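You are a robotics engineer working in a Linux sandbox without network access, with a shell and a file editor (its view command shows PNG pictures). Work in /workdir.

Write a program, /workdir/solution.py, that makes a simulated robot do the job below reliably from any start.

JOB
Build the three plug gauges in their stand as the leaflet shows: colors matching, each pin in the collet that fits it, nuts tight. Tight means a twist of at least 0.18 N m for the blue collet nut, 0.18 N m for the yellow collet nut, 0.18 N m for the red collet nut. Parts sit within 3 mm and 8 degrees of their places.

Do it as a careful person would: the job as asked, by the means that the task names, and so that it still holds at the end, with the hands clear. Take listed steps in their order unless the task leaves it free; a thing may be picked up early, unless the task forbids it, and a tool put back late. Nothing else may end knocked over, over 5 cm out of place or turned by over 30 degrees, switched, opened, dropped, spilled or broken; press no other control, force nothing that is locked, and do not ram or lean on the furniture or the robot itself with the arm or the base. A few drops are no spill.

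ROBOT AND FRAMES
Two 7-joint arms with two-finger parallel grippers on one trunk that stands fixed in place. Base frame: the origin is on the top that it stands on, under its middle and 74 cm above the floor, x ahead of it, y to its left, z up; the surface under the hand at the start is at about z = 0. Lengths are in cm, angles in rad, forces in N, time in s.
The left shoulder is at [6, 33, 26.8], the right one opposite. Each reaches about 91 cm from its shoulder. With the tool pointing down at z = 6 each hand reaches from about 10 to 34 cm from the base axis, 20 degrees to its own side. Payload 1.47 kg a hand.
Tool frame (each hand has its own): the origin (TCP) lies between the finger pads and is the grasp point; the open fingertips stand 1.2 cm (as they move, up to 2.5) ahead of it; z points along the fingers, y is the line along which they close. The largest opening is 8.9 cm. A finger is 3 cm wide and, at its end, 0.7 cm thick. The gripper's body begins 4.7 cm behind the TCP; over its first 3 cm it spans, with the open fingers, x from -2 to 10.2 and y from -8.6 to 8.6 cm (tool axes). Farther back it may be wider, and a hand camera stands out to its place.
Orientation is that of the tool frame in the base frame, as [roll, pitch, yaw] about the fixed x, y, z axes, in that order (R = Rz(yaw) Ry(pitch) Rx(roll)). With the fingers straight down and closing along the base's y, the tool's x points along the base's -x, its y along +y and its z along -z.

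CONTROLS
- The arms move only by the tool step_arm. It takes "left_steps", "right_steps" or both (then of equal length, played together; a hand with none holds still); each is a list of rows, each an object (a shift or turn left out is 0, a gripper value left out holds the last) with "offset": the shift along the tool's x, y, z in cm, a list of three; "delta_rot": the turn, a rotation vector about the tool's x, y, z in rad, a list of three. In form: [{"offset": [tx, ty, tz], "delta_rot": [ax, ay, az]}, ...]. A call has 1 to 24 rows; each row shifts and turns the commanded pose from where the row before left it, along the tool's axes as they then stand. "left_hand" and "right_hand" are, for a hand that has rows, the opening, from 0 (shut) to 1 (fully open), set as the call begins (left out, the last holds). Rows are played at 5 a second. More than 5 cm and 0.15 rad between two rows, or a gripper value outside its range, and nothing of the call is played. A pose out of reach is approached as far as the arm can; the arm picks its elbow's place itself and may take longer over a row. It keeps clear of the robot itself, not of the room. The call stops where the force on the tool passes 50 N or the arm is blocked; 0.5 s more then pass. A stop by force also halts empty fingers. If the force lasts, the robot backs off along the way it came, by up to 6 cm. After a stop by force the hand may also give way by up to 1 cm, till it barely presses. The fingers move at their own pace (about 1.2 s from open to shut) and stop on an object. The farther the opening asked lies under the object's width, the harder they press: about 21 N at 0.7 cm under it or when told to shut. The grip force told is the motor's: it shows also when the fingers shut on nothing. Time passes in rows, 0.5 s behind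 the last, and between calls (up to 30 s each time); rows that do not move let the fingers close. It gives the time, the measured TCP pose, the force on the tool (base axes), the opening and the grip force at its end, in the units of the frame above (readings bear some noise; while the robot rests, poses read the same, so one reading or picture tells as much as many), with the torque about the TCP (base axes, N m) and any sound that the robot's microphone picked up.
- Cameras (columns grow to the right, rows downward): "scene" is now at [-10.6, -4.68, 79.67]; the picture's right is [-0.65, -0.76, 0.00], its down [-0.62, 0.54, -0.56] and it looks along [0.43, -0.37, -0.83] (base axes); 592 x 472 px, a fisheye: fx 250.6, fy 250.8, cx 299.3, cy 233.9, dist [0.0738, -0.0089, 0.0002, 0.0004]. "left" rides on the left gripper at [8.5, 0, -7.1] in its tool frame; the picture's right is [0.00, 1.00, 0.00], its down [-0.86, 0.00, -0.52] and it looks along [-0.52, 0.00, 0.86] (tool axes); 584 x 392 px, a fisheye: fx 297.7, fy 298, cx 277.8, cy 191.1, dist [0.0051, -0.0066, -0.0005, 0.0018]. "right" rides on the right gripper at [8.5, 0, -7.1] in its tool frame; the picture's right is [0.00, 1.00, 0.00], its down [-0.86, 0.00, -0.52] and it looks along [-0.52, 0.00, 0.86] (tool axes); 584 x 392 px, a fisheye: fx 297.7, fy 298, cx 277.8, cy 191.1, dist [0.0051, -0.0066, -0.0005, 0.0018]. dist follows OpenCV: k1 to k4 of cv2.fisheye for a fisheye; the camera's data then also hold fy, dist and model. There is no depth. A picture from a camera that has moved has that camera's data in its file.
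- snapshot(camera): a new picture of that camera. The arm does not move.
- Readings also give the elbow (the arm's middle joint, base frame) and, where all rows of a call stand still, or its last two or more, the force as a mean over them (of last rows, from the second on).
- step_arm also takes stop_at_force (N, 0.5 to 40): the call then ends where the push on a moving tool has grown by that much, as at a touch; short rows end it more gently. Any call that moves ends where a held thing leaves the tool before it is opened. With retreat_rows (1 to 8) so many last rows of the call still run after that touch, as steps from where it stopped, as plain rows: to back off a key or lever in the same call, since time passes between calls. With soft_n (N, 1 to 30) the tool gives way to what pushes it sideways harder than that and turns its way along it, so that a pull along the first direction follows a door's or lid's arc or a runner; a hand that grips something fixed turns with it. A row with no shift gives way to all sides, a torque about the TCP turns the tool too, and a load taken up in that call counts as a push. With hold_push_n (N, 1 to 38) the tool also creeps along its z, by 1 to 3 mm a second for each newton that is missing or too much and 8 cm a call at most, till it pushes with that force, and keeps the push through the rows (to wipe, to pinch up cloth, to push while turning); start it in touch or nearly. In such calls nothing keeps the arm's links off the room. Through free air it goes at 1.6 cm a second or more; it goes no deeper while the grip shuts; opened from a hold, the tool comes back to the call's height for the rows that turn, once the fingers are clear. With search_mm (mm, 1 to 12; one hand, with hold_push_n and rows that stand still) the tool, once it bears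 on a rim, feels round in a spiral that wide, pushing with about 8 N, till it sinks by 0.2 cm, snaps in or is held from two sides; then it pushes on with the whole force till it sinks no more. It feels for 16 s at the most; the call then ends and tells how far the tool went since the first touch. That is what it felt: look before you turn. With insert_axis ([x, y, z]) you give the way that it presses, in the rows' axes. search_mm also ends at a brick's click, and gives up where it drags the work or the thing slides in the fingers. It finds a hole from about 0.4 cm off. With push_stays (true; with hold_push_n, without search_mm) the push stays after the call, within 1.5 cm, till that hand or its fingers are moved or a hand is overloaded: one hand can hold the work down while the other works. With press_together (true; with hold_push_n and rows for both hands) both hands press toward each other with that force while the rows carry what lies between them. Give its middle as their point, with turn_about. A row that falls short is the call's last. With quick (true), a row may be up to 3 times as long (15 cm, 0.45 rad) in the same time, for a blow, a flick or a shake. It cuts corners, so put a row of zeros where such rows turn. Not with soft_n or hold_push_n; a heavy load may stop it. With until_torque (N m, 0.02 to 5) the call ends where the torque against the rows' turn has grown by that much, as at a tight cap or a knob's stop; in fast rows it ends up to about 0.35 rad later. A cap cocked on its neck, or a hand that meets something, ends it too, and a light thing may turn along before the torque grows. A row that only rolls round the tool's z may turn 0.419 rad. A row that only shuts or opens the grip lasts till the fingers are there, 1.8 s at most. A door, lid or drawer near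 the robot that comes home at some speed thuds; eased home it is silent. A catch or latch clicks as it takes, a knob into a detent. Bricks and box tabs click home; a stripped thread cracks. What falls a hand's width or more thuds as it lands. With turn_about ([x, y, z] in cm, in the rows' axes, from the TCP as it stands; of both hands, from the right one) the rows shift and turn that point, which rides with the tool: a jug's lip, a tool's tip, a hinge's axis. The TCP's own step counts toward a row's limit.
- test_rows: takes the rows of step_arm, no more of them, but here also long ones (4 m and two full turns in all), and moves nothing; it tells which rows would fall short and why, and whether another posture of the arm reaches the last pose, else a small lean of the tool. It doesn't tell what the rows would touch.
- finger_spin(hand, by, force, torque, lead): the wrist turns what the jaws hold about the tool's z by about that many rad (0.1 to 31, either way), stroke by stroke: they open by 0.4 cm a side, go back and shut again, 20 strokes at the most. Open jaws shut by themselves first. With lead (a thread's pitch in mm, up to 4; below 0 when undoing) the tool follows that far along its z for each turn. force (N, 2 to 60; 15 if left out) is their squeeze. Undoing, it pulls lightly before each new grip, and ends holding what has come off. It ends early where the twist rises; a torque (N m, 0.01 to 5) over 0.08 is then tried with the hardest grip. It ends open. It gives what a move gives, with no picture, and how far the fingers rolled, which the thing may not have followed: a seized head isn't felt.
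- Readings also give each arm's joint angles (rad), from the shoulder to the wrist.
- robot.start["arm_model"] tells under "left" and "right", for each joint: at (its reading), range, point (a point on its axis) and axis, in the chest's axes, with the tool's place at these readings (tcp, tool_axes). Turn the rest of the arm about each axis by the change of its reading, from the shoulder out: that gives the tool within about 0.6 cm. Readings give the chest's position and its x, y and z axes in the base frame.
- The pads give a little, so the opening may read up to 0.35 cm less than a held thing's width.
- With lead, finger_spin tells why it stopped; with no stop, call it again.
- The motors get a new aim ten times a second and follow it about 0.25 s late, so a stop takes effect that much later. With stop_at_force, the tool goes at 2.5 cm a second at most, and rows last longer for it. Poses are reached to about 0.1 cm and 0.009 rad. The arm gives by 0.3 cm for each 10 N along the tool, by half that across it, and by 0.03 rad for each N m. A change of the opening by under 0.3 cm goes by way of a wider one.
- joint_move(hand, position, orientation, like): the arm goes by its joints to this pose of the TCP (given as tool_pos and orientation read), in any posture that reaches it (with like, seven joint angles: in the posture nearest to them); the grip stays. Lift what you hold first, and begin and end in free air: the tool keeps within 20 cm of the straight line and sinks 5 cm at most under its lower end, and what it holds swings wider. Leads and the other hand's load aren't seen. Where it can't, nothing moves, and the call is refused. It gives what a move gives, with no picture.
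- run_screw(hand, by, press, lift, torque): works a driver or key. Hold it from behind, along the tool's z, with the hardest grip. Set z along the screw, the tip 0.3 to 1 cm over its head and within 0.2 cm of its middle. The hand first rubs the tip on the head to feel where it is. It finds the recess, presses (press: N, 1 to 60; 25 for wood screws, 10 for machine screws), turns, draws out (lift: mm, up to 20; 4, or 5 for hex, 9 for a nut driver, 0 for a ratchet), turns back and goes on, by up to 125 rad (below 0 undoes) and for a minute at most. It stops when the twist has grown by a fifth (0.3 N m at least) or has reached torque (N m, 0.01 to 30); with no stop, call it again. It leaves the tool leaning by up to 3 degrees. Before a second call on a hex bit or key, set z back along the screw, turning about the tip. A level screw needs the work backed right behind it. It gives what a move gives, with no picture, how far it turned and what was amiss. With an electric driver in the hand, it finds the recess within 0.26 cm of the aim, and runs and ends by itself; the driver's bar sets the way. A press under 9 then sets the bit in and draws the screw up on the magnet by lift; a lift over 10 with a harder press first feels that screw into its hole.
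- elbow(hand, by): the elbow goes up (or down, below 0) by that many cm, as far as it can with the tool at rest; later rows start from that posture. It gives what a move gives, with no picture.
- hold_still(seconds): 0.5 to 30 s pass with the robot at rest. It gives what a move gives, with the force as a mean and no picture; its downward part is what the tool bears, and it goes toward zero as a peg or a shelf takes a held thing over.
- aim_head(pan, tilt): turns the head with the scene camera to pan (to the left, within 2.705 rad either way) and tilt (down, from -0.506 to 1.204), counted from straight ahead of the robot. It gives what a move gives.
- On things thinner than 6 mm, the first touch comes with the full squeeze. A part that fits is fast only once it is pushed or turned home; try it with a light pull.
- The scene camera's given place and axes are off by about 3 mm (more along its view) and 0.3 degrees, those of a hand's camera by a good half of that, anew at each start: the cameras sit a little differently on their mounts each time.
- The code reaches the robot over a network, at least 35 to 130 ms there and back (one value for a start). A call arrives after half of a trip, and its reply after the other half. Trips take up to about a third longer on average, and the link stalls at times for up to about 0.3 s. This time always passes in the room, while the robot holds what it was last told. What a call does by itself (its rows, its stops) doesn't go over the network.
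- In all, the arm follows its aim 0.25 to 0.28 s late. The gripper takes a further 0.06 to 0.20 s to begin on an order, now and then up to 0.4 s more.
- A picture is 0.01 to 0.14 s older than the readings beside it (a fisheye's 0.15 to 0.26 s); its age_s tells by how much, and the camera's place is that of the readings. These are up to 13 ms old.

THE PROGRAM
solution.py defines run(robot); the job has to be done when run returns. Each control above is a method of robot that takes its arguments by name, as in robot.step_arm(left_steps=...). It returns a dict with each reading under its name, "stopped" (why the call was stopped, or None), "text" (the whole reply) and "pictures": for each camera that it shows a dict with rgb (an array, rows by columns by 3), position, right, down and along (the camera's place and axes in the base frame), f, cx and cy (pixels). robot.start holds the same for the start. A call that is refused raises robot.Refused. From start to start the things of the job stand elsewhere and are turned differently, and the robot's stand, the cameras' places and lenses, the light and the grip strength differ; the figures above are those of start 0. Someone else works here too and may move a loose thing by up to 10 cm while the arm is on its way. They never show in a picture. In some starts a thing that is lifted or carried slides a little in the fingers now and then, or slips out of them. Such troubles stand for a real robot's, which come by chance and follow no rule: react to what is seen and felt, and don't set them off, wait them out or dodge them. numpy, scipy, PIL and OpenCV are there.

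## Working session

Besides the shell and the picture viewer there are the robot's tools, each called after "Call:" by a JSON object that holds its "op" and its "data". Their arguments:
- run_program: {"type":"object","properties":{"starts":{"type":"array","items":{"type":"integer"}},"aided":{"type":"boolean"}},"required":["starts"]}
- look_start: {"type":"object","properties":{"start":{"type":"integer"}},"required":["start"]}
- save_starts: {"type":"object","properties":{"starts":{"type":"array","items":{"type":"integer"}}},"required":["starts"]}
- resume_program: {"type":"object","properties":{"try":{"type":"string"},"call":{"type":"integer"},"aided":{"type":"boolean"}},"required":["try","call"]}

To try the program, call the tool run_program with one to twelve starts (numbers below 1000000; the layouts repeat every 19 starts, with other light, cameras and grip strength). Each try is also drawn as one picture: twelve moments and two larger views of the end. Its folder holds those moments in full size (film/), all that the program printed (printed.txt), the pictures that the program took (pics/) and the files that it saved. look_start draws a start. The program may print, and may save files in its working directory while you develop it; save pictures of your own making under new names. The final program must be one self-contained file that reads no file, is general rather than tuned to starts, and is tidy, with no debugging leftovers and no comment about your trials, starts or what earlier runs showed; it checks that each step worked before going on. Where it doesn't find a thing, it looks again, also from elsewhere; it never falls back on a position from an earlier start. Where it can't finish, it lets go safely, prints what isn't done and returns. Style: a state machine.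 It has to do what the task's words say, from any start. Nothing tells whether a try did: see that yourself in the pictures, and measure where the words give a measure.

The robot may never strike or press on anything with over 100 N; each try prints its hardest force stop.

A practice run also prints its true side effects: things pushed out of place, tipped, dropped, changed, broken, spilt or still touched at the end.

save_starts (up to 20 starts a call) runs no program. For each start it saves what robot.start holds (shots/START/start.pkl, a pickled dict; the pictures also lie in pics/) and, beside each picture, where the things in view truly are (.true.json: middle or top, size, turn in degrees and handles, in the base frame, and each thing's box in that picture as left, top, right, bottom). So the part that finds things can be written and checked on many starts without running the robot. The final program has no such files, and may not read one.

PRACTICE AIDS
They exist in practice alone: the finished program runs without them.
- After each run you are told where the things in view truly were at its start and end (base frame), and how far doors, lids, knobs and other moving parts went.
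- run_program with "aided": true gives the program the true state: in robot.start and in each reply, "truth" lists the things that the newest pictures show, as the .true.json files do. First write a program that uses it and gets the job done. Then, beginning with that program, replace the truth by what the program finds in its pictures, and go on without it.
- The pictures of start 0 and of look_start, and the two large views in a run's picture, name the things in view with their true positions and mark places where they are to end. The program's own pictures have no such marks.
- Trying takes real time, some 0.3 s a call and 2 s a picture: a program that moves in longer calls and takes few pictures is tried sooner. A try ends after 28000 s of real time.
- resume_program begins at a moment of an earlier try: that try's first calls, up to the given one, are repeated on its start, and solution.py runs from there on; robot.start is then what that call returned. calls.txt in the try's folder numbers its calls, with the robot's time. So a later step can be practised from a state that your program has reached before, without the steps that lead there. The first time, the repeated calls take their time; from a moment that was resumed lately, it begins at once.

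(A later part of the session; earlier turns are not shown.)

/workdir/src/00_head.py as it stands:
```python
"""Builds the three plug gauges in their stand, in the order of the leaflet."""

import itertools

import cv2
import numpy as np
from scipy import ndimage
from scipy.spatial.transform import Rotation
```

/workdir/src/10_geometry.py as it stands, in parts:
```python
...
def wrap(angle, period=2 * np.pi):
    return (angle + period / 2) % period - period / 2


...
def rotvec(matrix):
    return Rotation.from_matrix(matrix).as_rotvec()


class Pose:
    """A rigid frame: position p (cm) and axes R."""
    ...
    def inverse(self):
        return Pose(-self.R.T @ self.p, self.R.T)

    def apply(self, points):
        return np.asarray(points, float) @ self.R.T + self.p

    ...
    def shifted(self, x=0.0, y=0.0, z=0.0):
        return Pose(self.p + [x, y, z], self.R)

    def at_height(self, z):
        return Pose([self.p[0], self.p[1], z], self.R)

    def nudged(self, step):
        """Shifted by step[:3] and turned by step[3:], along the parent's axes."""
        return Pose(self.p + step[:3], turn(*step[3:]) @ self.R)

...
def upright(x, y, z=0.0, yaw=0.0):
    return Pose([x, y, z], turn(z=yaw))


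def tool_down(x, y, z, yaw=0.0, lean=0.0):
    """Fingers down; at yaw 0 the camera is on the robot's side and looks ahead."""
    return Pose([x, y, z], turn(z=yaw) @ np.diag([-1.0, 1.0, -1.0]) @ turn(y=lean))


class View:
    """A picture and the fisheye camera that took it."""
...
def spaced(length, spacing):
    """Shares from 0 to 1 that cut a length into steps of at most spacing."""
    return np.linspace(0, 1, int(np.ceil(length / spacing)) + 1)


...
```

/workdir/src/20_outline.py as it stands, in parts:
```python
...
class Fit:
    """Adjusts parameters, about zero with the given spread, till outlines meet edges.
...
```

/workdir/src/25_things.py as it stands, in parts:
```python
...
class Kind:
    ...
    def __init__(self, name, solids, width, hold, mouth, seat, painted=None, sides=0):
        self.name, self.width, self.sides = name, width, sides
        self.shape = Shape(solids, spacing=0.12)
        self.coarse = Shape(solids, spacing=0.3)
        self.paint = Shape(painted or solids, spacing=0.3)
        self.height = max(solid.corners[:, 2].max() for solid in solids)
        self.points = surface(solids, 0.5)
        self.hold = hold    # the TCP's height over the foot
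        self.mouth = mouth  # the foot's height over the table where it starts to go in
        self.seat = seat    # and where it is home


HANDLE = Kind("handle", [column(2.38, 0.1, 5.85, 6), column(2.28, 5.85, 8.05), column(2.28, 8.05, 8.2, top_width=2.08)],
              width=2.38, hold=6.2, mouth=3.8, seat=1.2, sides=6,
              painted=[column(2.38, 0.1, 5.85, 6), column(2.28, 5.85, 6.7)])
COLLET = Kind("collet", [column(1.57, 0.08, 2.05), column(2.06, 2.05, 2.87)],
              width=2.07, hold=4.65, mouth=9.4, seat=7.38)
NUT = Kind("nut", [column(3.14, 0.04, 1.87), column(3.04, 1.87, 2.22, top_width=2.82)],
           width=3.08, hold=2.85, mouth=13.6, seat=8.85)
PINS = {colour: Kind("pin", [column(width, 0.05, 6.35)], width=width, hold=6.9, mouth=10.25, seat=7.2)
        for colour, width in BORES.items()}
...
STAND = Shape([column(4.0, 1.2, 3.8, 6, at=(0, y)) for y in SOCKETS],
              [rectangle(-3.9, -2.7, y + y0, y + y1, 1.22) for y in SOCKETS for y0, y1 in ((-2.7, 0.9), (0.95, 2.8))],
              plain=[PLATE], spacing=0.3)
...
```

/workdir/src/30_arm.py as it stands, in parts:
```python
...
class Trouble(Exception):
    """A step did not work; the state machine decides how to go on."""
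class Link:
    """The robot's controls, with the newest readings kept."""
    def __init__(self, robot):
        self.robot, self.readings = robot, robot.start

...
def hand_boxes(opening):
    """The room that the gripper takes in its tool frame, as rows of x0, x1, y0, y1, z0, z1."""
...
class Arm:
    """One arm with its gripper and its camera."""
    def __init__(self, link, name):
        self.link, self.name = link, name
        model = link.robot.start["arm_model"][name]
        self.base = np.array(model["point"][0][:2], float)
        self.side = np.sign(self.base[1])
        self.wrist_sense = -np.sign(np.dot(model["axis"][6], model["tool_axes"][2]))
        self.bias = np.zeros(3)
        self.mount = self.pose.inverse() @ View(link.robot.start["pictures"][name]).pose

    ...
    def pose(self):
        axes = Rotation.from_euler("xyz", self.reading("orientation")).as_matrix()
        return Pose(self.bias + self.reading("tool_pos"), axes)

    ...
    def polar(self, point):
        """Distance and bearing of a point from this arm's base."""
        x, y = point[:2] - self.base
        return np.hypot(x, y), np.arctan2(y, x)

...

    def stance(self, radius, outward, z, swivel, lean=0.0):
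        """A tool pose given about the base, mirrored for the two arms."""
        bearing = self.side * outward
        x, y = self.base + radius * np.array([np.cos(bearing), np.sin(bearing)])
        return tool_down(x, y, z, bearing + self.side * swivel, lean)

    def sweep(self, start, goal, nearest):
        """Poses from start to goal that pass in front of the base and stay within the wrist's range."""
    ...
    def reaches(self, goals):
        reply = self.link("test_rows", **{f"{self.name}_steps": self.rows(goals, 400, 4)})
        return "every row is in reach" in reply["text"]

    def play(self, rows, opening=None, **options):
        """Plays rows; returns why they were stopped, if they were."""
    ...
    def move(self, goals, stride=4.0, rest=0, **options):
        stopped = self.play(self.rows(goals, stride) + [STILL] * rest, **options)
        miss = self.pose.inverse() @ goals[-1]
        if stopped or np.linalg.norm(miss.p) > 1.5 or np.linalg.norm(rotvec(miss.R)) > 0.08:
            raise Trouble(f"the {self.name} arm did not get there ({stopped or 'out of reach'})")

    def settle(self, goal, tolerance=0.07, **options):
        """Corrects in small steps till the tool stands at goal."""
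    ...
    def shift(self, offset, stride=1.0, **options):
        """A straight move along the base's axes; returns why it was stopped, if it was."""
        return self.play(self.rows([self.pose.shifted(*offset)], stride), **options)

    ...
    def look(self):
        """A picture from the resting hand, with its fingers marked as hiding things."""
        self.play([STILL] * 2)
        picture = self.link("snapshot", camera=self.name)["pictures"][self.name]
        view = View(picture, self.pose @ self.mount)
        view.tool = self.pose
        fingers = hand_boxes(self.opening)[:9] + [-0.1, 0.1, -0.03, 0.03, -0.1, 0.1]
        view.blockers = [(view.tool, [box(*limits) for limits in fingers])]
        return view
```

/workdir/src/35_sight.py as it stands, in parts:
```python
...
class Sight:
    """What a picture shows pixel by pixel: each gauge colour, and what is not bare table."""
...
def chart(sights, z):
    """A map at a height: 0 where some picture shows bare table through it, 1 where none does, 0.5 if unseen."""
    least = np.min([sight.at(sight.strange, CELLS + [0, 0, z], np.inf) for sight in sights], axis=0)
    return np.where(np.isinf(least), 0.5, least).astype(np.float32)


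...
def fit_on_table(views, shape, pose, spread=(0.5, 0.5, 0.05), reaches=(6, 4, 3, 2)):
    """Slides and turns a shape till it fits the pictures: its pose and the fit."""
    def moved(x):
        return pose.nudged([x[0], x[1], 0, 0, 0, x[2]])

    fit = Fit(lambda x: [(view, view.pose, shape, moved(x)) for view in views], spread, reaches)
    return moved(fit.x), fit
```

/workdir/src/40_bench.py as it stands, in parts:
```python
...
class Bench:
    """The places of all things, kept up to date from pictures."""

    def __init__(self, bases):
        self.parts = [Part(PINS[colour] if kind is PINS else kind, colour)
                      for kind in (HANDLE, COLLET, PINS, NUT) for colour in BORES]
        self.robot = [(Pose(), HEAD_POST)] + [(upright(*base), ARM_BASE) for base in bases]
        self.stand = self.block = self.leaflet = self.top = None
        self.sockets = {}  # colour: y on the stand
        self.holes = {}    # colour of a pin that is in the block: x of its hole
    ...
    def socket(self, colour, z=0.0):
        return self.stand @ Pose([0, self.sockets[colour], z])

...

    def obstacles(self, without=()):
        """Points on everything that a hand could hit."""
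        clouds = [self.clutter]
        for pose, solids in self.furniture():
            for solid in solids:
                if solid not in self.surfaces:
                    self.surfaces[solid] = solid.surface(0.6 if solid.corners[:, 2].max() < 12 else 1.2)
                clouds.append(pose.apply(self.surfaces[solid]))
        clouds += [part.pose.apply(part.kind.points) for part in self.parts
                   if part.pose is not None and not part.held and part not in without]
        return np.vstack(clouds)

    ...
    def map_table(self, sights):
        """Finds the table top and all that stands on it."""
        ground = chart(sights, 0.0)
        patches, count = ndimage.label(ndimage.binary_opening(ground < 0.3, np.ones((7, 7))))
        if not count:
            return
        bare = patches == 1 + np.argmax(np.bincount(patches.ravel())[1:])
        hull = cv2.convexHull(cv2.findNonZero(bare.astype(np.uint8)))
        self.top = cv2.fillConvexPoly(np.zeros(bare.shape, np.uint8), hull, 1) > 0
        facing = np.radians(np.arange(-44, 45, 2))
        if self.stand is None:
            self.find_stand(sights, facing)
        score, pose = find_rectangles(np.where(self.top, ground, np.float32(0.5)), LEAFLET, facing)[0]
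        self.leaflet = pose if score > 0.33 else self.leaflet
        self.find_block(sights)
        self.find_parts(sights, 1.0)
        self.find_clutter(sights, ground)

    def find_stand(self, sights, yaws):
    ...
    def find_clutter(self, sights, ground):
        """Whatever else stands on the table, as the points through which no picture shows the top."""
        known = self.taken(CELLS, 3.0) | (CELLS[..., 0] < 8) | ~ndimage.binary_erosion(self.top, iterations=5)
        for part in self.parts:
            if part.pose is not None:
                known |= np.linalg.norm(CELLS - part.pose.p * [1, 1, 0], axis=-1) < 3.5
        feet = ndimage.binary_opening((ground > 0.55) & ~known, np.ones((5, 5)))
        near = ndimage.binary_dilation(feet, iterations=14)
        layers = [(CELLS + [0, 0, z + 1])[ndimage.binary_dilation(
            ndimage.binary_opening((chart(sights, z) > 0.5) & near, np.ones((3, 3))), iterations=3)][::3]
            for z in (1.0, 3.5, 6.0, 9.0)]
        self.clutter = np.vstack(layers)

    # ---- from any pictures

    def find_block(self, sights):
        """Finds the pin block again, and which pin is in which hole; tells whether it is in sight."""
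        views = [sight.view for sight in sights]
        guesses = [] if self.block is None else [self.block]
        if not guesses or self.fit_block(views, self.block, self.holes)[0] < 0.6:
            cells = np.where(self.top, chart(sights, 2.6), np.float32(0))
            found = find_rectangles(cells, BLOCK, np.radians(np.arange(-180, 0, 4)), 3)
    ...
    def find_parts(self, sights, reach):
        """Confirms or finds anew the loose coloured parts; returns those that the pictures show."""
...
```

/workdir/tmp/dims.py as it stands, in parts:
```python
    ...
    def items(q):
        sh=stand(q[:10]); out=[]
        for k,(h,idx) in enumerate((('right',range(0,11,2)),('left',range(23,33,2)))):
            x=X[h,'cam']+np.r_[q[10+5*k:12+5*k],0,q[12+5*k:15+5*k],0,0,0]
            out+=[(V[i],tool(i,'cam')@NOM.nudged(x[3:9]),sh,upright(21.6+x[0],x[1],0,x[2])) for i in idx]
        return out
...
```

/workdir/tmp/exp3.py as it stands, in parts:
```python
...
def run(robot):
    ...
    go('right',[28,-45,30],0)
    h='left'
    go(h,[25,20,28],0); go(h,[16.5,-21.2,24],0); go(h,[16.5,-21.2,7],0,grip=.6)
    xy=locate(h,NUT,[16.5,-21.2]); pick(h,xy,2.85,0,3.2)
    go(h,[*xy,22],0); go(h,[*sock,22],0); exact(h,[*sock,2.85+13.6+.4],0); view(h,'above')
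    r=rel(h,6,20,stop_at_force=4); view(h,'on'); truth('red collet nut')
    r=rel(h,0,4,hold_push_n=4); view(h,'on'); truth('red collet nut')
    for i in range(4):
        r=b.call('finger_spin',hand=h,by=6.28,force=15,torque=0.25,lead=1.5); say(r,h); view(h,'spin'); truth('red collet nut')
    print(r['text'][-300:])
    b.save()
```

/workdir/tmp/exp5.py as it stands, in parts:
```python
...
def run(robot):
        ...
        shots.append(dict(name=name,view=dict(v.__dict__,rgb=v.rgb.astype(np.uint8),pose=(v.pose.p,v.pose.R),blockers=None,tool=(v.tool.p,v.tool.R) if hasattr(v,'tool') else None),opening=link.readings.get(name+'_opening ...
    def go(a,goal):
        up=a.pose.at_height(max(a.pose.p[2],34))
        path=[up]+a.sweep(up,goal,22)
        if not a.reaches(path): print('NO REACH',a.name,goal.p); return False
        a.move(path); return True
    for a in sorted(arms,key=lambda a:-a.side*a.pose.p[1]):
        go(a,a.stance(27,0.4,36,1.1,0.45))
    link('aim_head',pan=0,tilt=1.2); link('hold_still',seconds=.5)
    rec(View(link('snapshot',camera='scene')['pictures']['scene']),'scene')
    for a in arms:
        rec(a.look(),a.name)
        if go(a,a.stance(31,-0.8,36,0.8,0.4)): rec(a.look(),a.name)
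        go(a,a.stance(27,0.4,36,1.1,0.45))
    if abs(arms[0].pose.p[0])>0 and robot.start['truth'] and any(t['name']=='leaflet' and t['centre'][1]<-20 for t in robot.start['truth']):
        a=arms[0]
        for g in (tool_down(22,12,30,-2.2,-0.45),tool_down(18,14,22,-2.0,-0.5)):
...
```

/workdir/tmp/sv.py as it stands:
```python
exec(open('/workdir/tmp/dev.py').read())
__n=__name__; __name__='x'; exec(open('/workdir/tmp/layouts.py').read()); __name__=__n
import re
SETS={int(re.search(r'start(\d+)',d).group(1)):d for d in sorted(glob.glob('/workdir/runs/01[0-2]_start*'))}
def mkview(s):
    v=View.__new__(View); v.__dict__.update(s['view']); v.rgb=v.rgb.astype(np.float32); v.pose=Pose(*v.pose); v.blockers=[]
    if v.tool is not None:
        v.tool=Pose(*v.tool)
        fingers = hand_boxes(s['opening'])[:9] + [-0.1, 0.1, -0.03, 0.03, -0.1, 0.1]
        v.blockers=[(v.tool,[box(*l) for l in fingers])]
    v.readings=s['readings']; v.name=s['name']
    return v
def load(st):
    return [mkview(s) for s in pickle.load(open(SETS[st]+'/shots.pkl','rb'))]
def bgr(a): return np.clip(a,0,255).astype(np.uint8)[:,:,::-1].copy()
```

View /workdir/tmp/a.png

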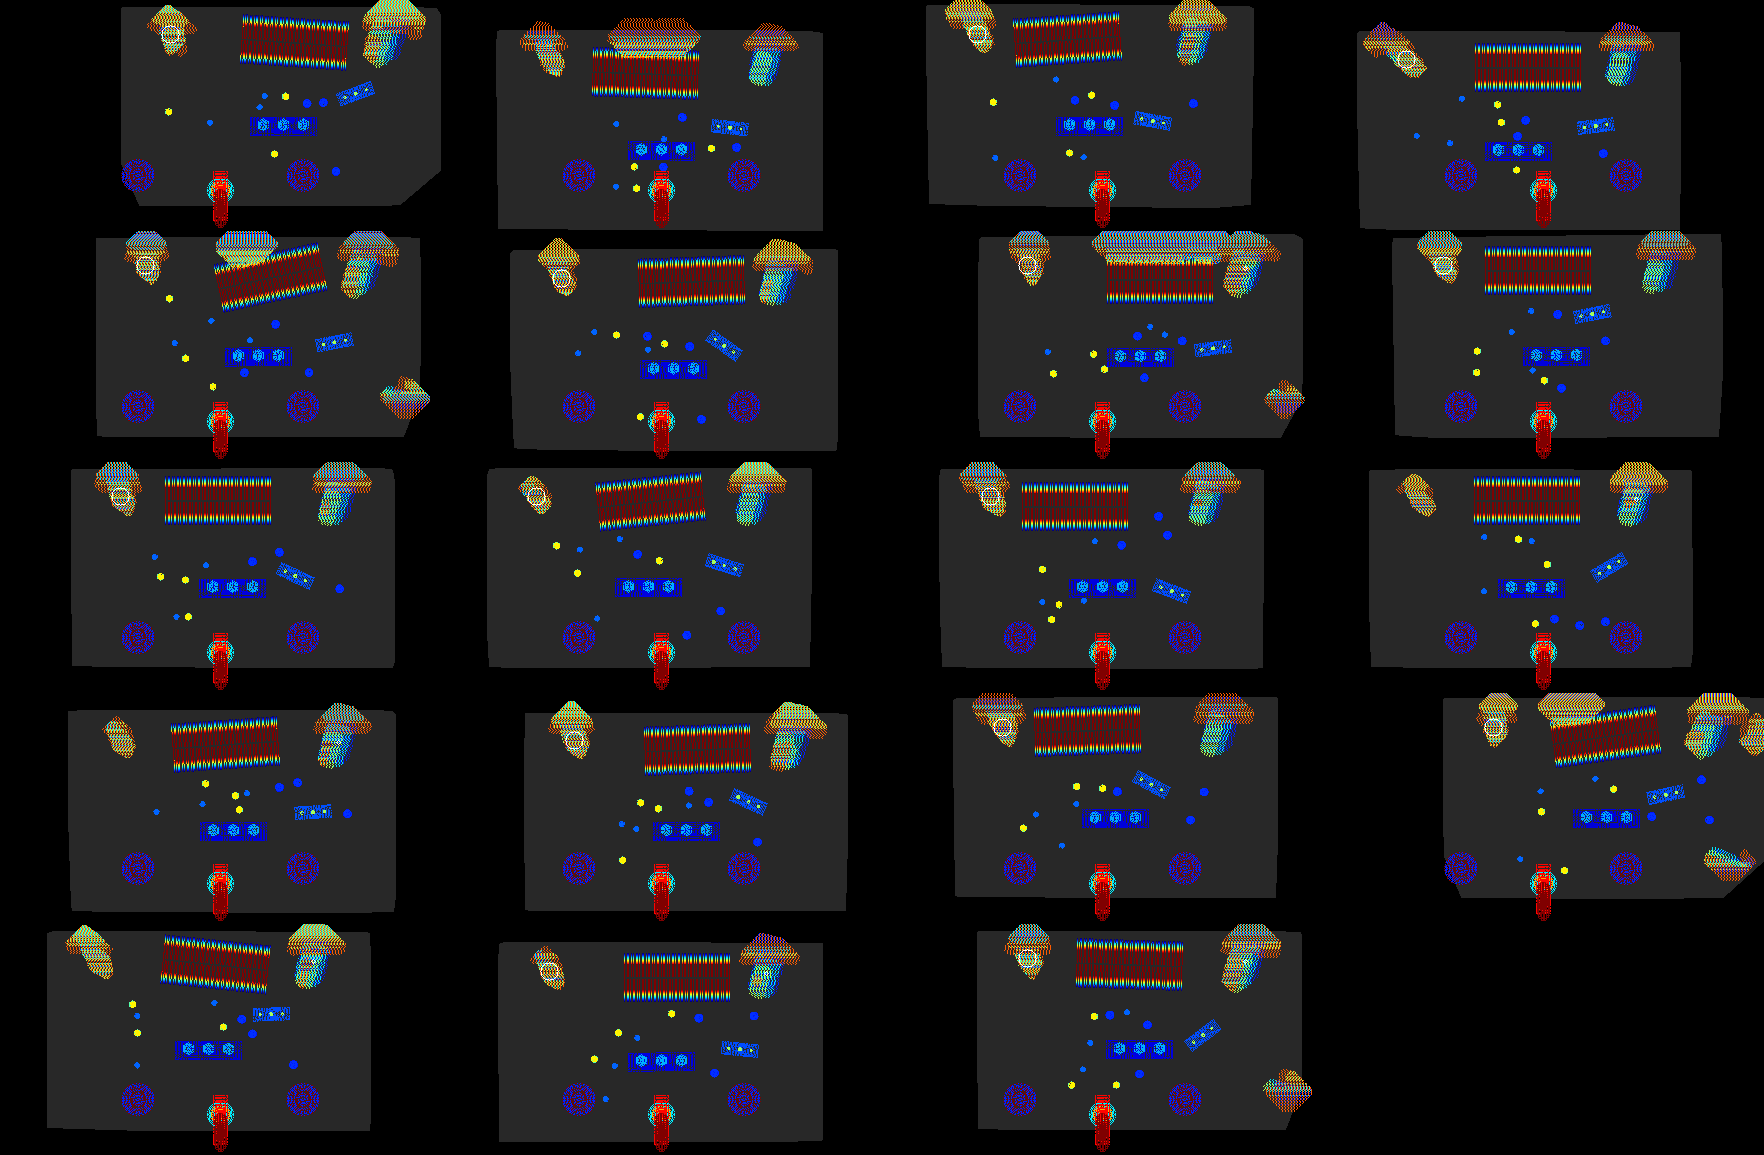

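```bash
cd /workdir; python3 - <<'E'
s=open('/workdir/src/25_things.py').read()
s=s.replace("hold=6.2","hold=3.7").replace("hold=4.65","hold=2.17").replace("hold=2.85","hold=0.37").replace("hold=6.9","hold=4.4").replace("the TCP's height over the foot","the fingertips' height over the foot")
s=s.replace("        self.width, self.sides","XX")
open('/workdir/src/25_things.py','w').write(s)
s=open('/workdir/src/40_bench.py').read()
a=s.index("        near = ndimage.binary_dilation(feet"); b=s.index("    # ---- from any pictures")
s=s[:a]+'''        near = ndimage.binary_dilation(feet, iterations=14) & self.top
        self.clutter = np.zeros((0, 3))
        for z in (1.0, 3.5, 6.0, 9.0):
            filled = ndimage.binary_dilation(ndimage.binary_opening((chart(sights, z) > 0.5) & near), iterations=3)
            self.clutter = np.vstack([self.clutter, CELLS[::3, ::3][filled[::3, ::3]] + [0, 0, z + 1]])

'''+s[b:]
s=s.replace('''    def obstacles(self''','''    def screen(self, view, without):
        """Tells a view what may hide the given parts."""
        view.blockers += [(self.stand, STAND.body)] * (None not in without)
        view.blockers += [(part.pose, part.kind.shape.solids) for part in self.parts
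                          if part.pose is not None and part not in without]
        return view

    def obstacles(self''') if False else s
open('/workdir/src/40_bench.py','w').write(s)

s=open('/workdir/src/30_arm.py').read()
s=s.replace("        self.bias = np.zeros(3)\n","").replace("self.bias + self.reading","self.reading")
s=s.replace('''    def stance(self''','''    def strain(self, pose):
        """How awkward a pose is for the arm: 0 is easy, inf out of the question."""
        reach = np.linalg.norm(pose.apply([0, 0, -WRIST]) - [*self.base, SHOULDER])
        twist = abs(self.swivel(pose) - np.pi)
        if not 16 < reach < 73 or twist > 2.7:
            return np.inf
        return max(25 - reach, 0) / 3 + max(reach - 58, 0) / 5 + max(twist - 2.2, 0) * 3

    def stance(self''')
open('/workdir/src/30_arm.py','w').write(s)
E
cat > src/05_const.py <<'E'
BORES = {"blue": 0.8, "yellow": 1.0, "red": 1.2}  # cm, as printed on the stand and the leaflet
TWIST = 0.26      # N m put on a nut; 0.18 is tight
PITCH = 0.15      # cm, of the nuts' thread
NUT_HOME = 8.4    # height of a tight nut's foot

MAX_OPENING = 8.9
TIP = 2.48        # how far the fingertips stand ahead of the TCP when they hold a part
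WRIST = 24.7      # from the TCP back to the wrist
SHOULDER = 26.8
SLACK = 1.8       # by how much the fingers open wider than a part
ROOMY = 2.0       # a gap that is wide enough for any move
STILL = {"offset": [0.0, 0.0, 0.0]}


E
cat > src/50_plan.py <<'E'


# ----------------------------------------------------------------------------
# Planning: how to hold a part, with which arm, and along which way
# ----------------------------------------------------------------------------

def clearance(points, poses, boxes):
    """The least gap from boxes that ride on the poses to the points, up to ROOMY; 0 if they meet the table."""
    low, high = boxes[:, 0::2], boxes[:, 1::2]
    least = ROOMY
    for pose in poses:
        if pose.p[2] + np.minimum(low * pose.R[2], high * pose.R[2]).sum(axis=1).min() < 0.1:
            return 0.0
        local = pose.local(points)
        local = local[np.all((local > low.min(axis=0) - least) & (local < high.max(axis=0) + least), axis=1), None]
        gaps = np.maximum(np.maximum(low - local, local - high), 0)
        least = np.sqrt(np.sum(gaps * gaps, axis=2).min(initial=least ** 2))
        if least == 0:
            break
    return least


def densely(path):
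    """The poses of a path with others close together between them."""
    for start, goal in zip(path, path[1:]):
        step = np.r_[goal.p - start.p, rotvec(goal.R @ start.R.T)]
        for share in spaced(np.linalg.norm(step[:3]) + 10 * np.linalg.norm(step[3:]), 2.0):
            yield start.nudged(step * share)


def grip_on(kind, lean):
    """The tool's pose in the frame of a standing part that it holds."""
    slant = abs(np.sin(lean))
    return tool_down(0, 0, max(kind.hold + 0.5 * slant, 0.35 + 1.5 * slant), 0, lean) @ Pose([0, 0, -TIP])


def stances(arm, frame, hold, kind, obstacles):
    """The ways to stand over a frame with a part held so, the best first: cost and yaw in the frame."""
    nearby = obstacles[np.linalg.norm(obstacles[:, :2] - frame.p[:2], axis=1) < 30]
    found = []
    for yaw in np.linspace(0, 2 * np.pi, kind.sides or 24, endpoint=False):
        tool = frame @ upright(0, 0, 0, yaw) @ hold
        strain = arm.strain(tool) + arm.strain(tool.shifted(z=10)) / 2
        if np.isfinite(strain):
            gap = clearance(nearby, densely([tool, tool.shifted(z=14)]), hand_boxes(kind.width + SLACK))
            if gap > 0.25:
                found.append((strain + 2 / gap - 2 / ROOMY + 0.3 * abs(np.sin(tool.yaw)), yaw))
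    return sorted(found)


def route(arm, goal, boxes, obstacles, then=()):
    """A free way to goal that the arm can follow, and on through the poses `then`; None if there is none."""
    start = arm.pose
    for margin in (1.8, 0.4):
        for height, nearest in ((0, 22), (19, 22), (24, 22), (29, 22), (36, 22), (24, 30), (36, 30)):
            first, last = (pose.at_height(max(pose.p[2], height)) for pose in (start, goal))
            path = [first] + arm.sweep(first, last, nearest)
            if (margin <= clearance(obstacles, densely(path), boxes) < (np.inf if margin > 1 else 1.8)
                    and arm.reaches(path + [goal, *then])):
                return path + [goal]
    return None
E
cat > src/60_job.py <<'E'


# ----------------------------------------------------------------------------
# The job, as a state machine: each state returns the next one
# ----------------------------------------------------------------------------

class Job:
    def __init__(self, robot):
        self.link = Link(robot)
        self.arms = [Arm(self.link, name) for name in ("left", "right")]
        self.bench = Bench([arm.base for arm in self.arms])
        self.calibrated = False
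        self.tight = set()
        self.troubles = 0
        self.arm = None     # the arm at work
        self.part = None    # the part that it works on
        self.hold = None    # the tool's pose in that part's frame
        self.target = None  # the part's frame where it is to go

    def run(self):
        state = self.survey
        while state:
            try:
                state = state()
            except Trouble as trouble:
                print(f"{state.__name__}{f' ({self.part})' if self.part else ''}: {trouble}")
                self.troubles += 1
                state = self.recover if self.troubles < 25 else None
        self.report()

    # ---- moving and looking

    def boxes(self, opening):
        """The room that the working hand takes with what it holds."""
        boxes = hand_boxes(opening)
        if self.part and self.part.held:
            points = self.hold.local(self.part.kind.points)
            boxes = np.vstack([boxes, np.column_stack([points.min(axis=0), points.max(axis=0)]).ravel()])
        return boxes

    def travel(self, arm, goal, opening=None, then=()):
        """Goes to goal if there is a free way, and tells whether there was."""
        path = route(arm, goal, self.boxes(max(arm.opening, opening or 0)), self.bench.obstacles(), then)
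        if path:
            arm.move(path, opening=opening, stop_at_force=None)
        return bool(path)

    def park(self, arm):
        rest = arm.stance(27, 0.4, 36, 1.1, 0.45)
        if np.linalg.norm(arm.pose.p - rest.p) < 3:
            return
        if self.bench.stand is None or not self.travel(arm, rest):
            high = arm.pose.at_height(max(arm.pose.p[2], 34))
            arm.move([high] + arm.sweep(high, rest, 22))

    def use(self, arm):
        """Makes room for an arm to work."""
        for other in self.arms:
            if other is not arm:
                self.park(other)
        self.arm = arm

    def look(self, at=()):
        """A picture from the working hand that knows which parts may hide the given ones."""
        view = self.arm.look()
        if self.part and self.part.held:
            self.part.pose = view.tool @ self.hold.inverse()
        return view

    def screened(self, view, shown):
        """The view with the stand and all parts but those shown marked as hiding things."""
        view = copy.copy(view)
        view.blockers = view.blockers + [(part.pose, part.kind.shape.solids) for part in self.bench.parts
                                         if part.pose is not None and part not in shown]
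        if shown:
            view.blockers.append((self.bench.stand, STAND.body))
        return view

    # ---- states

    def survey(self):
        """Looks over the whole table, from more places as long as something is missing."""
        bench = self.bench
        self.part = None
        for arm in sorted(self.arms, key=lambda arm: -arm.side * arm.pose.p[1]):
            self.park(arm)
        self.link("aim_head", pan=0, tilt=1.2)
        self.link("hold_still", seconds=0.5)
        views = [View(self.link("snapshot", camera="scene")["pictures"]["scene"])]
        views += [arm.look() for arm in self.arms]
        for stance in ((31, -0.8, 36, 0.8, 0.4), (42, -0.45, 36, 1.6, 0.4), (26, -1.25, 36, 1.0, 0.45),
                       (27, 1.2, 36, 1.2, 0.45)):
            for arm in self.arms:
                goal = arm.stance(*stance)
                path = arm.sweep(arm.pose, goal, 22)
                if arm.reaches(path):
                    arm.move(path, opening=MAX_OPENING)
                    views.append(arm.look())
                    self.park(arm)
            shown = bench.map_table([Sight(view) for view in views])
            if bench.stand is not None and all(part in shown for part in bench.parts):
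                break
        if bench.stand is None:
            print("The stand is not to be seen.")
            return None
        return self.choose if self.calibrated else self.calibrate

    def calibrate(self):
        """Finds how each hand's camera sits on its mount, from pictures of the stand from all sides."""
        bench = self.bench
        for arm in sorted(self.arms, key=lambda arm: -arm.polar(bench.stand.p)[0]):
            self.use(arm)
            bearing, views = arm.polar(bench.stand.p)[1], []
            for swivel, z in ((0.9, 20), (2.3, 14), (3.9, 20), (5.3, 14)):
                if self.travel(arm, tool_down(*bench.stand.p[:2], z, bearing + arm.side * swivel)):
                    views.append(self.screened(arm.look(), []))
            if len(views) < 2:
                continue

            def arrange(x):
                stand = bench.stand.nudged([x[0], x[1], 0, 0, 0, x[2]])
                return [(view, view.tool @ arm.mount.nudged(x[3:]), STAND, stand) for view in views]

            fit = Fit(arrange, [1, 1, 0.05] + [0.2] * 3 + [0.004] * 3, (8, 6, 5, 4, 3, 2, 2))
            if fit.support < 0.6:
                raise Trouble("the stand does not fit its pictures")
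            bench.stand, arm.mount = arrange(fit.x)[0][3], arm.mount.nudged(fit.x[3:])
        self.calibrated = True
        return self.choose

    def choose(self):
        """Takes up the next step of the leaflet that is still to do."""
        for part in self.bench.parts:
            gauge = self.bench.gauge(part.colour)
            if part.troubles < 6 and all(earlier.seated for earlier in gauge[:gauge.index(part)]):
                self.part = part
                if not part.seated:
                    return self.approach
                if part.kind is NUT and part not in self.tight:
                    return self.tighten
        self.part = None
        return self.finish

    def plan(self):
        """Picks the arm, the grip and the two stances for the part, and goes to hover over it."""
        bench, part, kind = self.bench, self.part, self.part.kind
        seat = bench.socket(part.colour, kind.seat)
        around_part = bench.obstacles(without=[part])
        around_seat = bench.obstacles(without=[other for other in bench.gauge(part.colour) if other.seated] + [part])
        options = []
        for lean in (0.0, -0.25, 0.25, -0.5, 0.5):
            if any(option[0] < 8 * abs(lean) - 1 for option in options):
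                break
            hold = grip_on(kind, lean)
            for arm in self.arms:
                picks = stances(arm, part.pose, hold, kind, around_part)
                places = picks and stances(arm, seat, hold, kind, around_seat)
                for cost, yaw in picks[:5] if places else ():
                    pick = part.pose @ upright(0, 0, 0, yaw) @ hold
                    cost += places[0][0] + 8 * abs(lean) + (0.05 * abs(wrap(pick.yaw - arm.pose.yaw))
                                                            if arm is self.arm else 0.5)
                    options.append((cost, arm, hold, pick, [yaw for _, yaw in places[:4]]))
        boxes = hand_boxes(kind.width + SLACK)
        for _, arm, hold, pick, yaws in sorted(options, key=lambda option: option[0]):
            self.use(arm)
            for target in (seat @ upright(0, 0, 0, yaw) for yaw in yaws):
                if route(arm, target.at_height(kind.mouth + 4) @ hold, boxes, around_seat, [target @ hold]):
                    if self.travel(arm, pick.shifted(z=12), kind.width + SLACK, [pick]):
                        self.hold, self.target = hold, target
                        return pick
                    break
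        raise Trouble("no arm can take it to its place")

    def locate(self):
        """Looks at the part from the working hand; it, or anything else, may have been moved."""
        bench, part = self.bench, self.part
        view = self.arm.look()
        sight = Sight(view)
        shown = bench.find_parts([sight], 1.0)
        if part.kind.name == "pin":
            if not bench.find_block([sight]):
                raise Trouble("the pin block is not where it was")
            return
        if part not in shown:
            raise Trouble("it is not where it was")
        view = self.screened(view, [part])
        fits = [fit_on_table([view], part.kind.shape, part.pose @ upright(0, 0, 0, yaw), (0.3, 0.3, 0.15), (5, 3, 2, 2))
                for yaw in ((0.0, -0.35, 0.35) if part.kind.sides else (0.0,))]
        pose, fit = max(fits, key=lambda item: item[1].support)
        if fit.support < 0.5:
            raise Trouble("it does not look as it should")
        part.pose = pose if part.kind.sides else Pose(pose.p, part.pose.R)

    def approach(self):
        """Comes down over the part with a look from high and one from low, and starts anew if it has moved."""
        part = self.part
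        if part.pose is None:
            raise Trouble("it has not been found")
        for _ in range(6):
            pick = self.plan()
            planned, grip = part.pose, part.pose.inverse() @ pick
            for height in (part.kind.height - part.kind.hold + 2.0, None):
                self.locate()
                change = planned.inverse() @ part.pose
                if np.linalg.norm(change.p) > 0.8 or abs(change.yaw) > 0.15:
                    break
                if height is None:
                    self.pick = part.pose @ grip
                    return self.grasp
                self.arm.move([(part.pose @ grip).shifted(z=height)], stride=2.5)
        raise Trouble("it does not stay in one place")

    def grasp(self):
        arm, part, kind = self.arm, self.part, self.part.kind
        arm.settle(self.pick.shifted(z=kind.height - kind.hold + 0.7), 0.12)
        arm.move([self.pick], stride=0.5, stop_at_force=6)
        arm.settle(self.pick)
        arm.grip(0.0)
        if abs(arm.opening - kind.width) > 0.13:
            raise Trouble(f"the fingers shut on {arm.opening:.2f} cm")
        part.held = True
        if kind.name == "pin":
            del self.bench.holes[part.colour]
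        offset = arm.pose.local(part.pose.p) - self.hold.inverse().p
        self.hold = self.hold @ Pose(-offset * [1, 0, 1])
        self.measure_hold(self.look())
        arm.move([self.pick.shifted(z=2.6)], stride=0.5)
        arm.move([self.pick.shifted(z=6)], stride=2.0)
        return self.carry

    def check_hold(self):
        if self.arm.opening < self.part.kind.width - 0.4:
            self.part.held = False
            raise Trouble("it has slipped out of the fingers")

    def measure_hold(self, view):
        """Sees how the part sits between the fingers."""
        self.check_hold()
        view, pads = self.screened(view, [self.part]), Pose([0, 0, TIP - 0.5])
        inside = pads.inverse() @ self.hold.inverse()

        def held(x):
            return pads.nudged([x[0], x[1], x[2], 0, x[3], 0]) @ inside

        fit = Fit(lambda x: [(view, view.pose, self.part.kind.shape, view.tool @ held(x))],
                  [0.1, 0.05, 0.1, 0.02], (6, 4, 3, 2, 2))
        if fit.support < 0.35:
            raise Trouble("it does not sit in the fingers as it should")
        self.hold = held(fit.x).inverse()
        self.part.pose = view.tool @ held(fit.x)

    def tool_at(self, z):
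        """The tool's pose that puts the held part's foot at this height over its target."""
        return self.target.at_height(z) @ self.hold

    def foot(self):
        return (self.arm.pose @ self.hold.inverse()).p[2]

    def carry(self):
        kind = self.part.kind
        self.measure_hold(self.look())
        if not self.travel(self.arm, self.tool_at(kind.mouth + 4), then=[self.tool_at(kind.seat)]):
            raise Trouble("there is no way to its place")
        self.check_hold()
        self.arm.move([self.tool_at(kind.mouth + 1.5)], stride=1.0)
        return self.insert

    def aim(self, view):
        """Sets the target on what the part goes into, as the hand sees that."""
        below = [part for part in self.bench.gauge(self.part.colour) if part.seated]
        shapes = [(self.screened(view, [part]), part.kind.shape, part.pose) for part in below]
        shapes.append((self.screened(view, []), STAND, self.bench.stand))
        fit = Fit(lambda x: [(view, view.pose, shape, pose.shifted(*x)) for view, shape, pose in shapes],
                  [0.1, 0.1], (4, 3, 2))
        if fit.support < 0.4:
            raise Trouble("its place does not look as it should")
        self.target = Pose(self.bench.socket(self.part.colour).shifted(*fit.x).p, self.target.R)

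    def insert(self):
        arm, kind = self.arm, self.part.kind
        arm.settle(self.tool_at(kind.mouth + 1.5), 0.15)
        view = self.look()
        self.measure_hold(view)
        self.aim(view)
        arm.settle(self.tool_at(kind.mouth + 0.4), 0.05)
        down = arm.pose.R.T @ [0.0, 0.0, -1.0]
        for _ in range(3):
            arm.shift([0, 0, kind.seat - 0.4 - self.foot()], stride=0.25, stop_at_force=4)
            if self.foot() < kind.seat + 0.25:
                break
            arm.play([STILL] * 3, hold_push_n=6, search_mm=3, insert_axis=down.tolist())
        arm.play([STILL] * 4, hold_push_n=7, insert_axis=down.tolist())
        self.check_hold()
        if self.foot() > kind.seat + 0.3:
            raise Trouble(f"it stays {self.foot() - kind.seat:.1f} cm too high")
        return self.release

    def release(self):
        arm, part, kind = self.arm, self.part, self.part.kind
        arm.grip(kind.width + SLACK)
        part.held, part.pose = False, self.target.at_height(kind.seat)
        arm.move([arm.pose.shifted(z=kind.height - kind.hold + 0.5)], stride=1.0)
        arm.move([arm.pose.shifted(z=3)], stride=2.0)
        part.seated = self.sits(part, arm.look())
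        if not part.seated:
            raise Trouble("it is not seen in its place")
        return self.choose

    def sits(self, part, view):
        view = self.screened(view, [part])
        fit = Fit(lambda x: [(view, view.pose, part.kind.shape, part.pose.shifted(*x))], [0.05, 0.05, 0.2], (5, 3, 2))
        return fit.support > 0.4 and np.abs(fit.x).max() < 0.25

    def tighten(self):
        bench, part = self.bench, self.part
        obstacles = bench.obstacles(without=bench.gauge(part.colour))
        boxes, options = hand_boxes(NUT.width + SLACK), []
        for arm in self.arms:
            for yaw in np.linspace(0, 2 * np.pi, 24, endpoint=False):
                stroke = [upright(*part.pose.p, yaw - back) @ grip_on(NUT, 0) for back in (0.0, 1.05, 2.1)]
                gap = clearance(obstacles, densely(stroke), boxes)
                cost = max(map(arm.strain, stroke)) + 2 / (gap + 1e-3) + (
                    0.1 * abs(wrap(yaw - arm.pose.yaw)) if arm is self.arm else 1.0)
                if cost < 12:
                    options.append((cost, arm, stroke))
        for _, arm, stroke in sorted(options, key=lambda option: option[0])[:12]:
            self.use(arm)
            if self.travel(arm, stroke[0].shifted(z=5), NUT.width + SLACK, stroke):
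                break
        else:
            raise Trouble("no arm can turn it")
        arm.settle(stroke[0].shifted(z=2.5), 0.12)
        arm.move([stroke[0]], stride=0.5, stop_at_force=6)
        arm.settle(stroke[0])
        turned = 0.0
        while turned < 32:
            reply = self.link("finger_spin", hand=arm.name, by=4 * np.pi, force=15, torque=TWIST, lead=10 * PITCH)
            turned += reply["fingers rolled"]
            if reply["stopped"]:
                break
        arm.move([arm.pose.shifted(z=2.5)], stride=1.0, opening=NUT.width + SLACK)
        arm.move([arm.pose.shifted(z=4)], stride=2.0)
        part.pose = part.pose.at_height(NUT_HOME)
        if "torque asked" not in (reply["stopped"] or "") or not self.sits(part, arm.look()):
            raise Trouble("it has not come tight")
        self.tight.add(part)
        return self.choose

    def recover(self):
        """Lets go of whatever is held, gets clear and looks everything over."""
        arm, part = self.arm, self.part
        if part:
            part.troubles += 1
        if arm:
            arm.grip(max(arm.opening, part.kind.width if part else 0) + SLACK)
            if part:
                part.held = False
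            arm.shift([0, 0, 6], stride=1.0)
        return self.survey

    def finish(self):
        for arm in self.arms:
            self.park(arm)

    def report(self):
        undone = [f"{part} is not in its place" for part in self.bench.parts if not part.seated]
        undone += [f"{part} is not tight" for part in self.bench.parts if part.kind is NUT and part not in self.tight]
        print("Not done: " + "; ".join(undone) if undone else "All three gauges are built and their nuts are tight.")


def run(robot):
    Job(robot).run()
E
python3 - <<'E'
s=open('/workdir/src/00_head.py').read()
s=s.replace("import itertools","import copy\nimport itertools")
open('/workdir/src/00_head.py','w').write(s)
s=open('/workdir/src/60_job.py').read()
s=s.replace(", stop_at_force=None","")
open('/workdir/src/60_job.py','w').write(s)
s=open('/workdir/src/40_bench.py').read()
s=s.replace('''        """Finds the table top and all that stands on it."""''','''        """Finds the table top and all that stands on it; returns the parts that the pictures show."""''')
s=s.replace("        if not count:\n            return\n","        if not count:\n            return []\n")
s=s.replace('''        self.find_block(sights)
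        self.find_parts(sights, 1.0)
        self.find_clutter(sights, ground)
''','''        shown = [self.gauge(colour)[2] for colour in self.holes] if self.find_block(sights) else []
        shown += self.find_parts(sights, 1.0)
        self.find_clutter(sights, ground)
        return shown
''').replace("shown = [self.gauge(colour)[2] for colour in self.holes] if self.find_block(sights) else []","shown = [] if not self.find_block(sights) else [self.gauge(colour)[2] for colour in self.holes]")
open('/workdir/src/40_bench.py','w').write(s)
E
python3 - <<'E'
import pickle
S=pickle.load(open('/workdir/runs/008_start9/shots.pkl','rb'))
print(S[2]['truth'][:1])
E
ls runs/012_start16/pics | head; cat runs/012_start16/calls.txt | head -5
```

```text
[{'name': 'blue gauge handle', 'centre': [32.5, 17.4, 4.1], 'size': [2.4, 2.8, 8.2], 'yaw': -13.0, 'tilt': 0, 'foot_top_z': [0.0, 8.2]}]
000_left.json
000_left.png
000_right.json
000_right.png
000_scene.json
000_scene.png
010_scene.json
010_scene.png
012_left.json
012_left.png
1 0.1 s test_rows
2 5.5 s step_arm
3 8.7 s step_arm
4 8.8 s test_rows
5 13.0 s step_arm
```

```bash
cd /workdir; cat > tmp/hook.py <<'E'


# ---- DEV HOOK
import sys as _sys, pickle as _pickle, traceback as _tb, builtins as _bi
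np.set_printoptions(precision=2,suppress=True,linewidth=200)
_LOG=[]; _CALLS=[]; _J=[None]; _TRUTH={}
def _log(*a): _LOG.append(f"[{len(_CALLS)}] "+' '.join(str(x) for x in a))
def print(*a):
    _log('PRINT',*a); _bi.print(f"[{len(_CALLS)}]",*a)
def _tname(p): return {'blue':'thin','yellow':'medium','red':'thick'}[p.colour]+' gauge pin' if p.kind.name=='pin' else {'handle':'%s gauge handle','collet':'%s collet','nut':'%s collet nut'}[p.kind.name]%p.colour
_lc=Link.__call__
def _call(self,control,**k):
    try: r=_lc(self,control,**k)
    except Trouble as t:
        _CALLS.append((control,k,str(t))); raise
    _CALLS.append((control,k,dict(r,pictures={n:{a:b for a,b in p.items() if a!='rgb'} for n,p in (r.get('pictures') or {}).items()})))
    j=_J[0]
    if control=='snapshot':
        T={t['name']:t for t in r.get('truth') or []}
        for n,t in T.items():
            o=_TRUTH.get(n)
            if o and np.linalg.norm(np.subtract(o['centre'],t['centre']))>.25 and not (j.part and n==_tname(j.part) and j.part.held): _log('   MOVED',n,o['centre'],t['centre'],t['yaw'],t['tilt'])
            _TRUTH[n]=t
        if j.part and _tname(j.part) in T:
            t=T[_tname(j.part)]; s=''
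            if j.part.held:
                P=j.arm.pose@j.hold.inverse(); s=f"heldoff {j.arm.pose.R.T@(np.array(t['centre'])-P.apply([0,0,j.part.kind.height/2+.03]))}"
            _log('   true',t['centre'],t['yaw'],'tilt',t['tilt'],s)
    elif control!='test_rows' and j and j.arm:
        n=j.arm.name; o={a:b for a,b in k.items() if not a.endswith('_steps') and a!='insert_axis'}
        extra={a:b for a,b in r.items() if not a.startswith(('left','right','chest','head','text','truth','pictures','stopped','t'))}
        if o or r['stopped'] or extra: _log('  ',control,o,r.get(n+'_tool_pos'),'F',r.get(n+'_ft_force'),'o',r.get(n+'_opening'),r.get(n+'_finger_force'),(r['stopped'] or '')[:150],extra or '')
    elif control=='test_rows' and 'every row is in reach' not in r['text']: _log('   test',r['text'][:130])
    return r
Link.__call__=_call
_fi=Fit.__init__
def _fit(self,*a,**k):
    _fi(self,*a,**k); f=_sys._getframe(1)
    while f.f_code.co_name in('fit_on_table','<listcomp>','<genexpr>'): f=f.f_back
    if f.f_code.co_name not in('fit_block','find_stand'): _log('   fit',f.f_code.co_name,self.x,f'sup {self.support:.2f} seen {self.seen:.2f}')
Fit.__init__=_fit
def _state(name):
    f=getattr(Job,name)
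    def g(self,*a,**k):
        _J[0]=self
        if name not in('locate','plan'): _log(name.upper(),self.part or '',self.arm.name if self.arm else '',f"t={self.link.readings['t']}")
        r=f(self,*a,**k)
        if name=='locate': _log('   located',self.part.pose.p,f'{np.degrees(self.part.pose.yaw):.0f}',self.bench.holes if self.part.kind.name=='pin' else '')
        if name=='plan': _log('   plan',self.arm.name,r.p,f'yaw {r.yaw:.2f} lean {np.arcsin(r.R[2,0]):.2f} place yaw {(self.target@self.hold).yaw:.2f}')
        return r
    g.__name__=name; setattr(Job,name,g)
for _n in 'survey calibrate approach locate plan grasp carry insert release tighten recover finish set_down inspect'.split():
    if hasattr(Job,_n): _state(_n)
def run(robot):
    try: Job(robot).run()
    except Exception: print(_tb.format_exc()[-900:])
    finally:
        open('log.txt','w').write('\n'.join(_LOG)+'\n')
        _pickle.dump((dict(robot.start,pictures={n:{a:b for a,b in p.items() if a!='rgb'} for n,p in robot.start['pictures'].items()}),_CALLS),open('calls.pkl','wb'))
E
cat > tmp/build.sh <<'E'
#!/bin/sh
cd /workdir
if [ "$1" = final ]; then cat src/*.py > solution.py; else cat src/*.py tmp/hook.py > solution.py; fi
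python3 -c "import ast;ast.parse(open('solution.py').read())" && wc -l solution.py
E
chmod +x tmp/build.sh; tmp/build.sh
```

```text
1350 solution.py
```

Call:
{"op": "run_program", "data": {"starts": [7], "aided": true}}

```text
start 7: the program ran to its end; ended at 943 s after 576 calls; force stops 0; side effects: none; picture: runs/013_start7/film.png
truly, at the start (base frame, cm): blue gauge handle middle [19.6, 26.5, 4.1], turned -155.0 degrees; blue collet middle [20.3, 4.3, 1.5], turned -145.0 degrees; thin gauge pin middle [43.3, -23.3, 3.7], turned -79.0 degrees; yellow gauge handle middle [16.3, -0.3, 4.1], turned -14.0 degrees; yellow collet middle [35.7, 12.6, 1.5], turned 50.0 degrees; medium gauge pin middle [41.5, -14.4, 3.7], turned -79.0 degrees; red gauge handle middle [27.9, 26.3, 4.1], turned -144.0 degrees; red collet middle [43.9, 4.9, 1.5], turned 10.0 degrees; thick gauge pin middle [42.4, -18.9, 3.7], turned -79.0 degrees; blue collet nut middle [31.9, -24.7, 1.2], turned 124.0 degrees; yellow collet nut middle [13.2, -7.1, 1.2], turned 22.0 degrees; red collet nut middle [42.5, -5.6, 1.2], turned 57.0 degrees; mug middle [62.5, 40.0, 4.8], turned 50.0 degrees; leaflet middle [59.8, 2.1, 13.3], turned -90.0 degrees; pin block middle [42.4, -18.9, 1.3], turned -79.0 degrees
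truly, at the end (base frame, cm): blue gauge handle middle [26.5, 3.0, 5.3], turned 30.0 degrees; blue collet middle [26.5, 3.0, 8.8], turned -150.0 degrees; thin gauge pin middle [26.5, 3.0, 10.4], turned -16.0 degrees; yellow gauge handle middle [26.5, -5.0, 5.3], turned -30.0 degrees; medium gauge pin middle [26.5, -5.0, 10.4], turned 164.0 degrees; red gauge handle middle [26.5, -13.0, 5.3], turned 90.0 degrees; thick gauge pin middle [26.5, -13.0, 10.4], turned -76.0 degrees; blue collet nut middle [26.5, 3.0, 9.5], turned 160.0 degrees; yellow collet nut middle [26.5, -5.0, 9.5], turned -143.0 degrees; red collet nut middle [26.5, -13.0, 9.5], turned 158.0 degrees; pin block middle [42.3, -18.8, 1.3], turned -79.0 degrees; mug middle [62.5, 40.0, 4.8], turned 50.0 degrees
[455] carry (yellow nut): it does not sit in the fingers as it should
[576] All three gauges are built and their nuts are tight.
```

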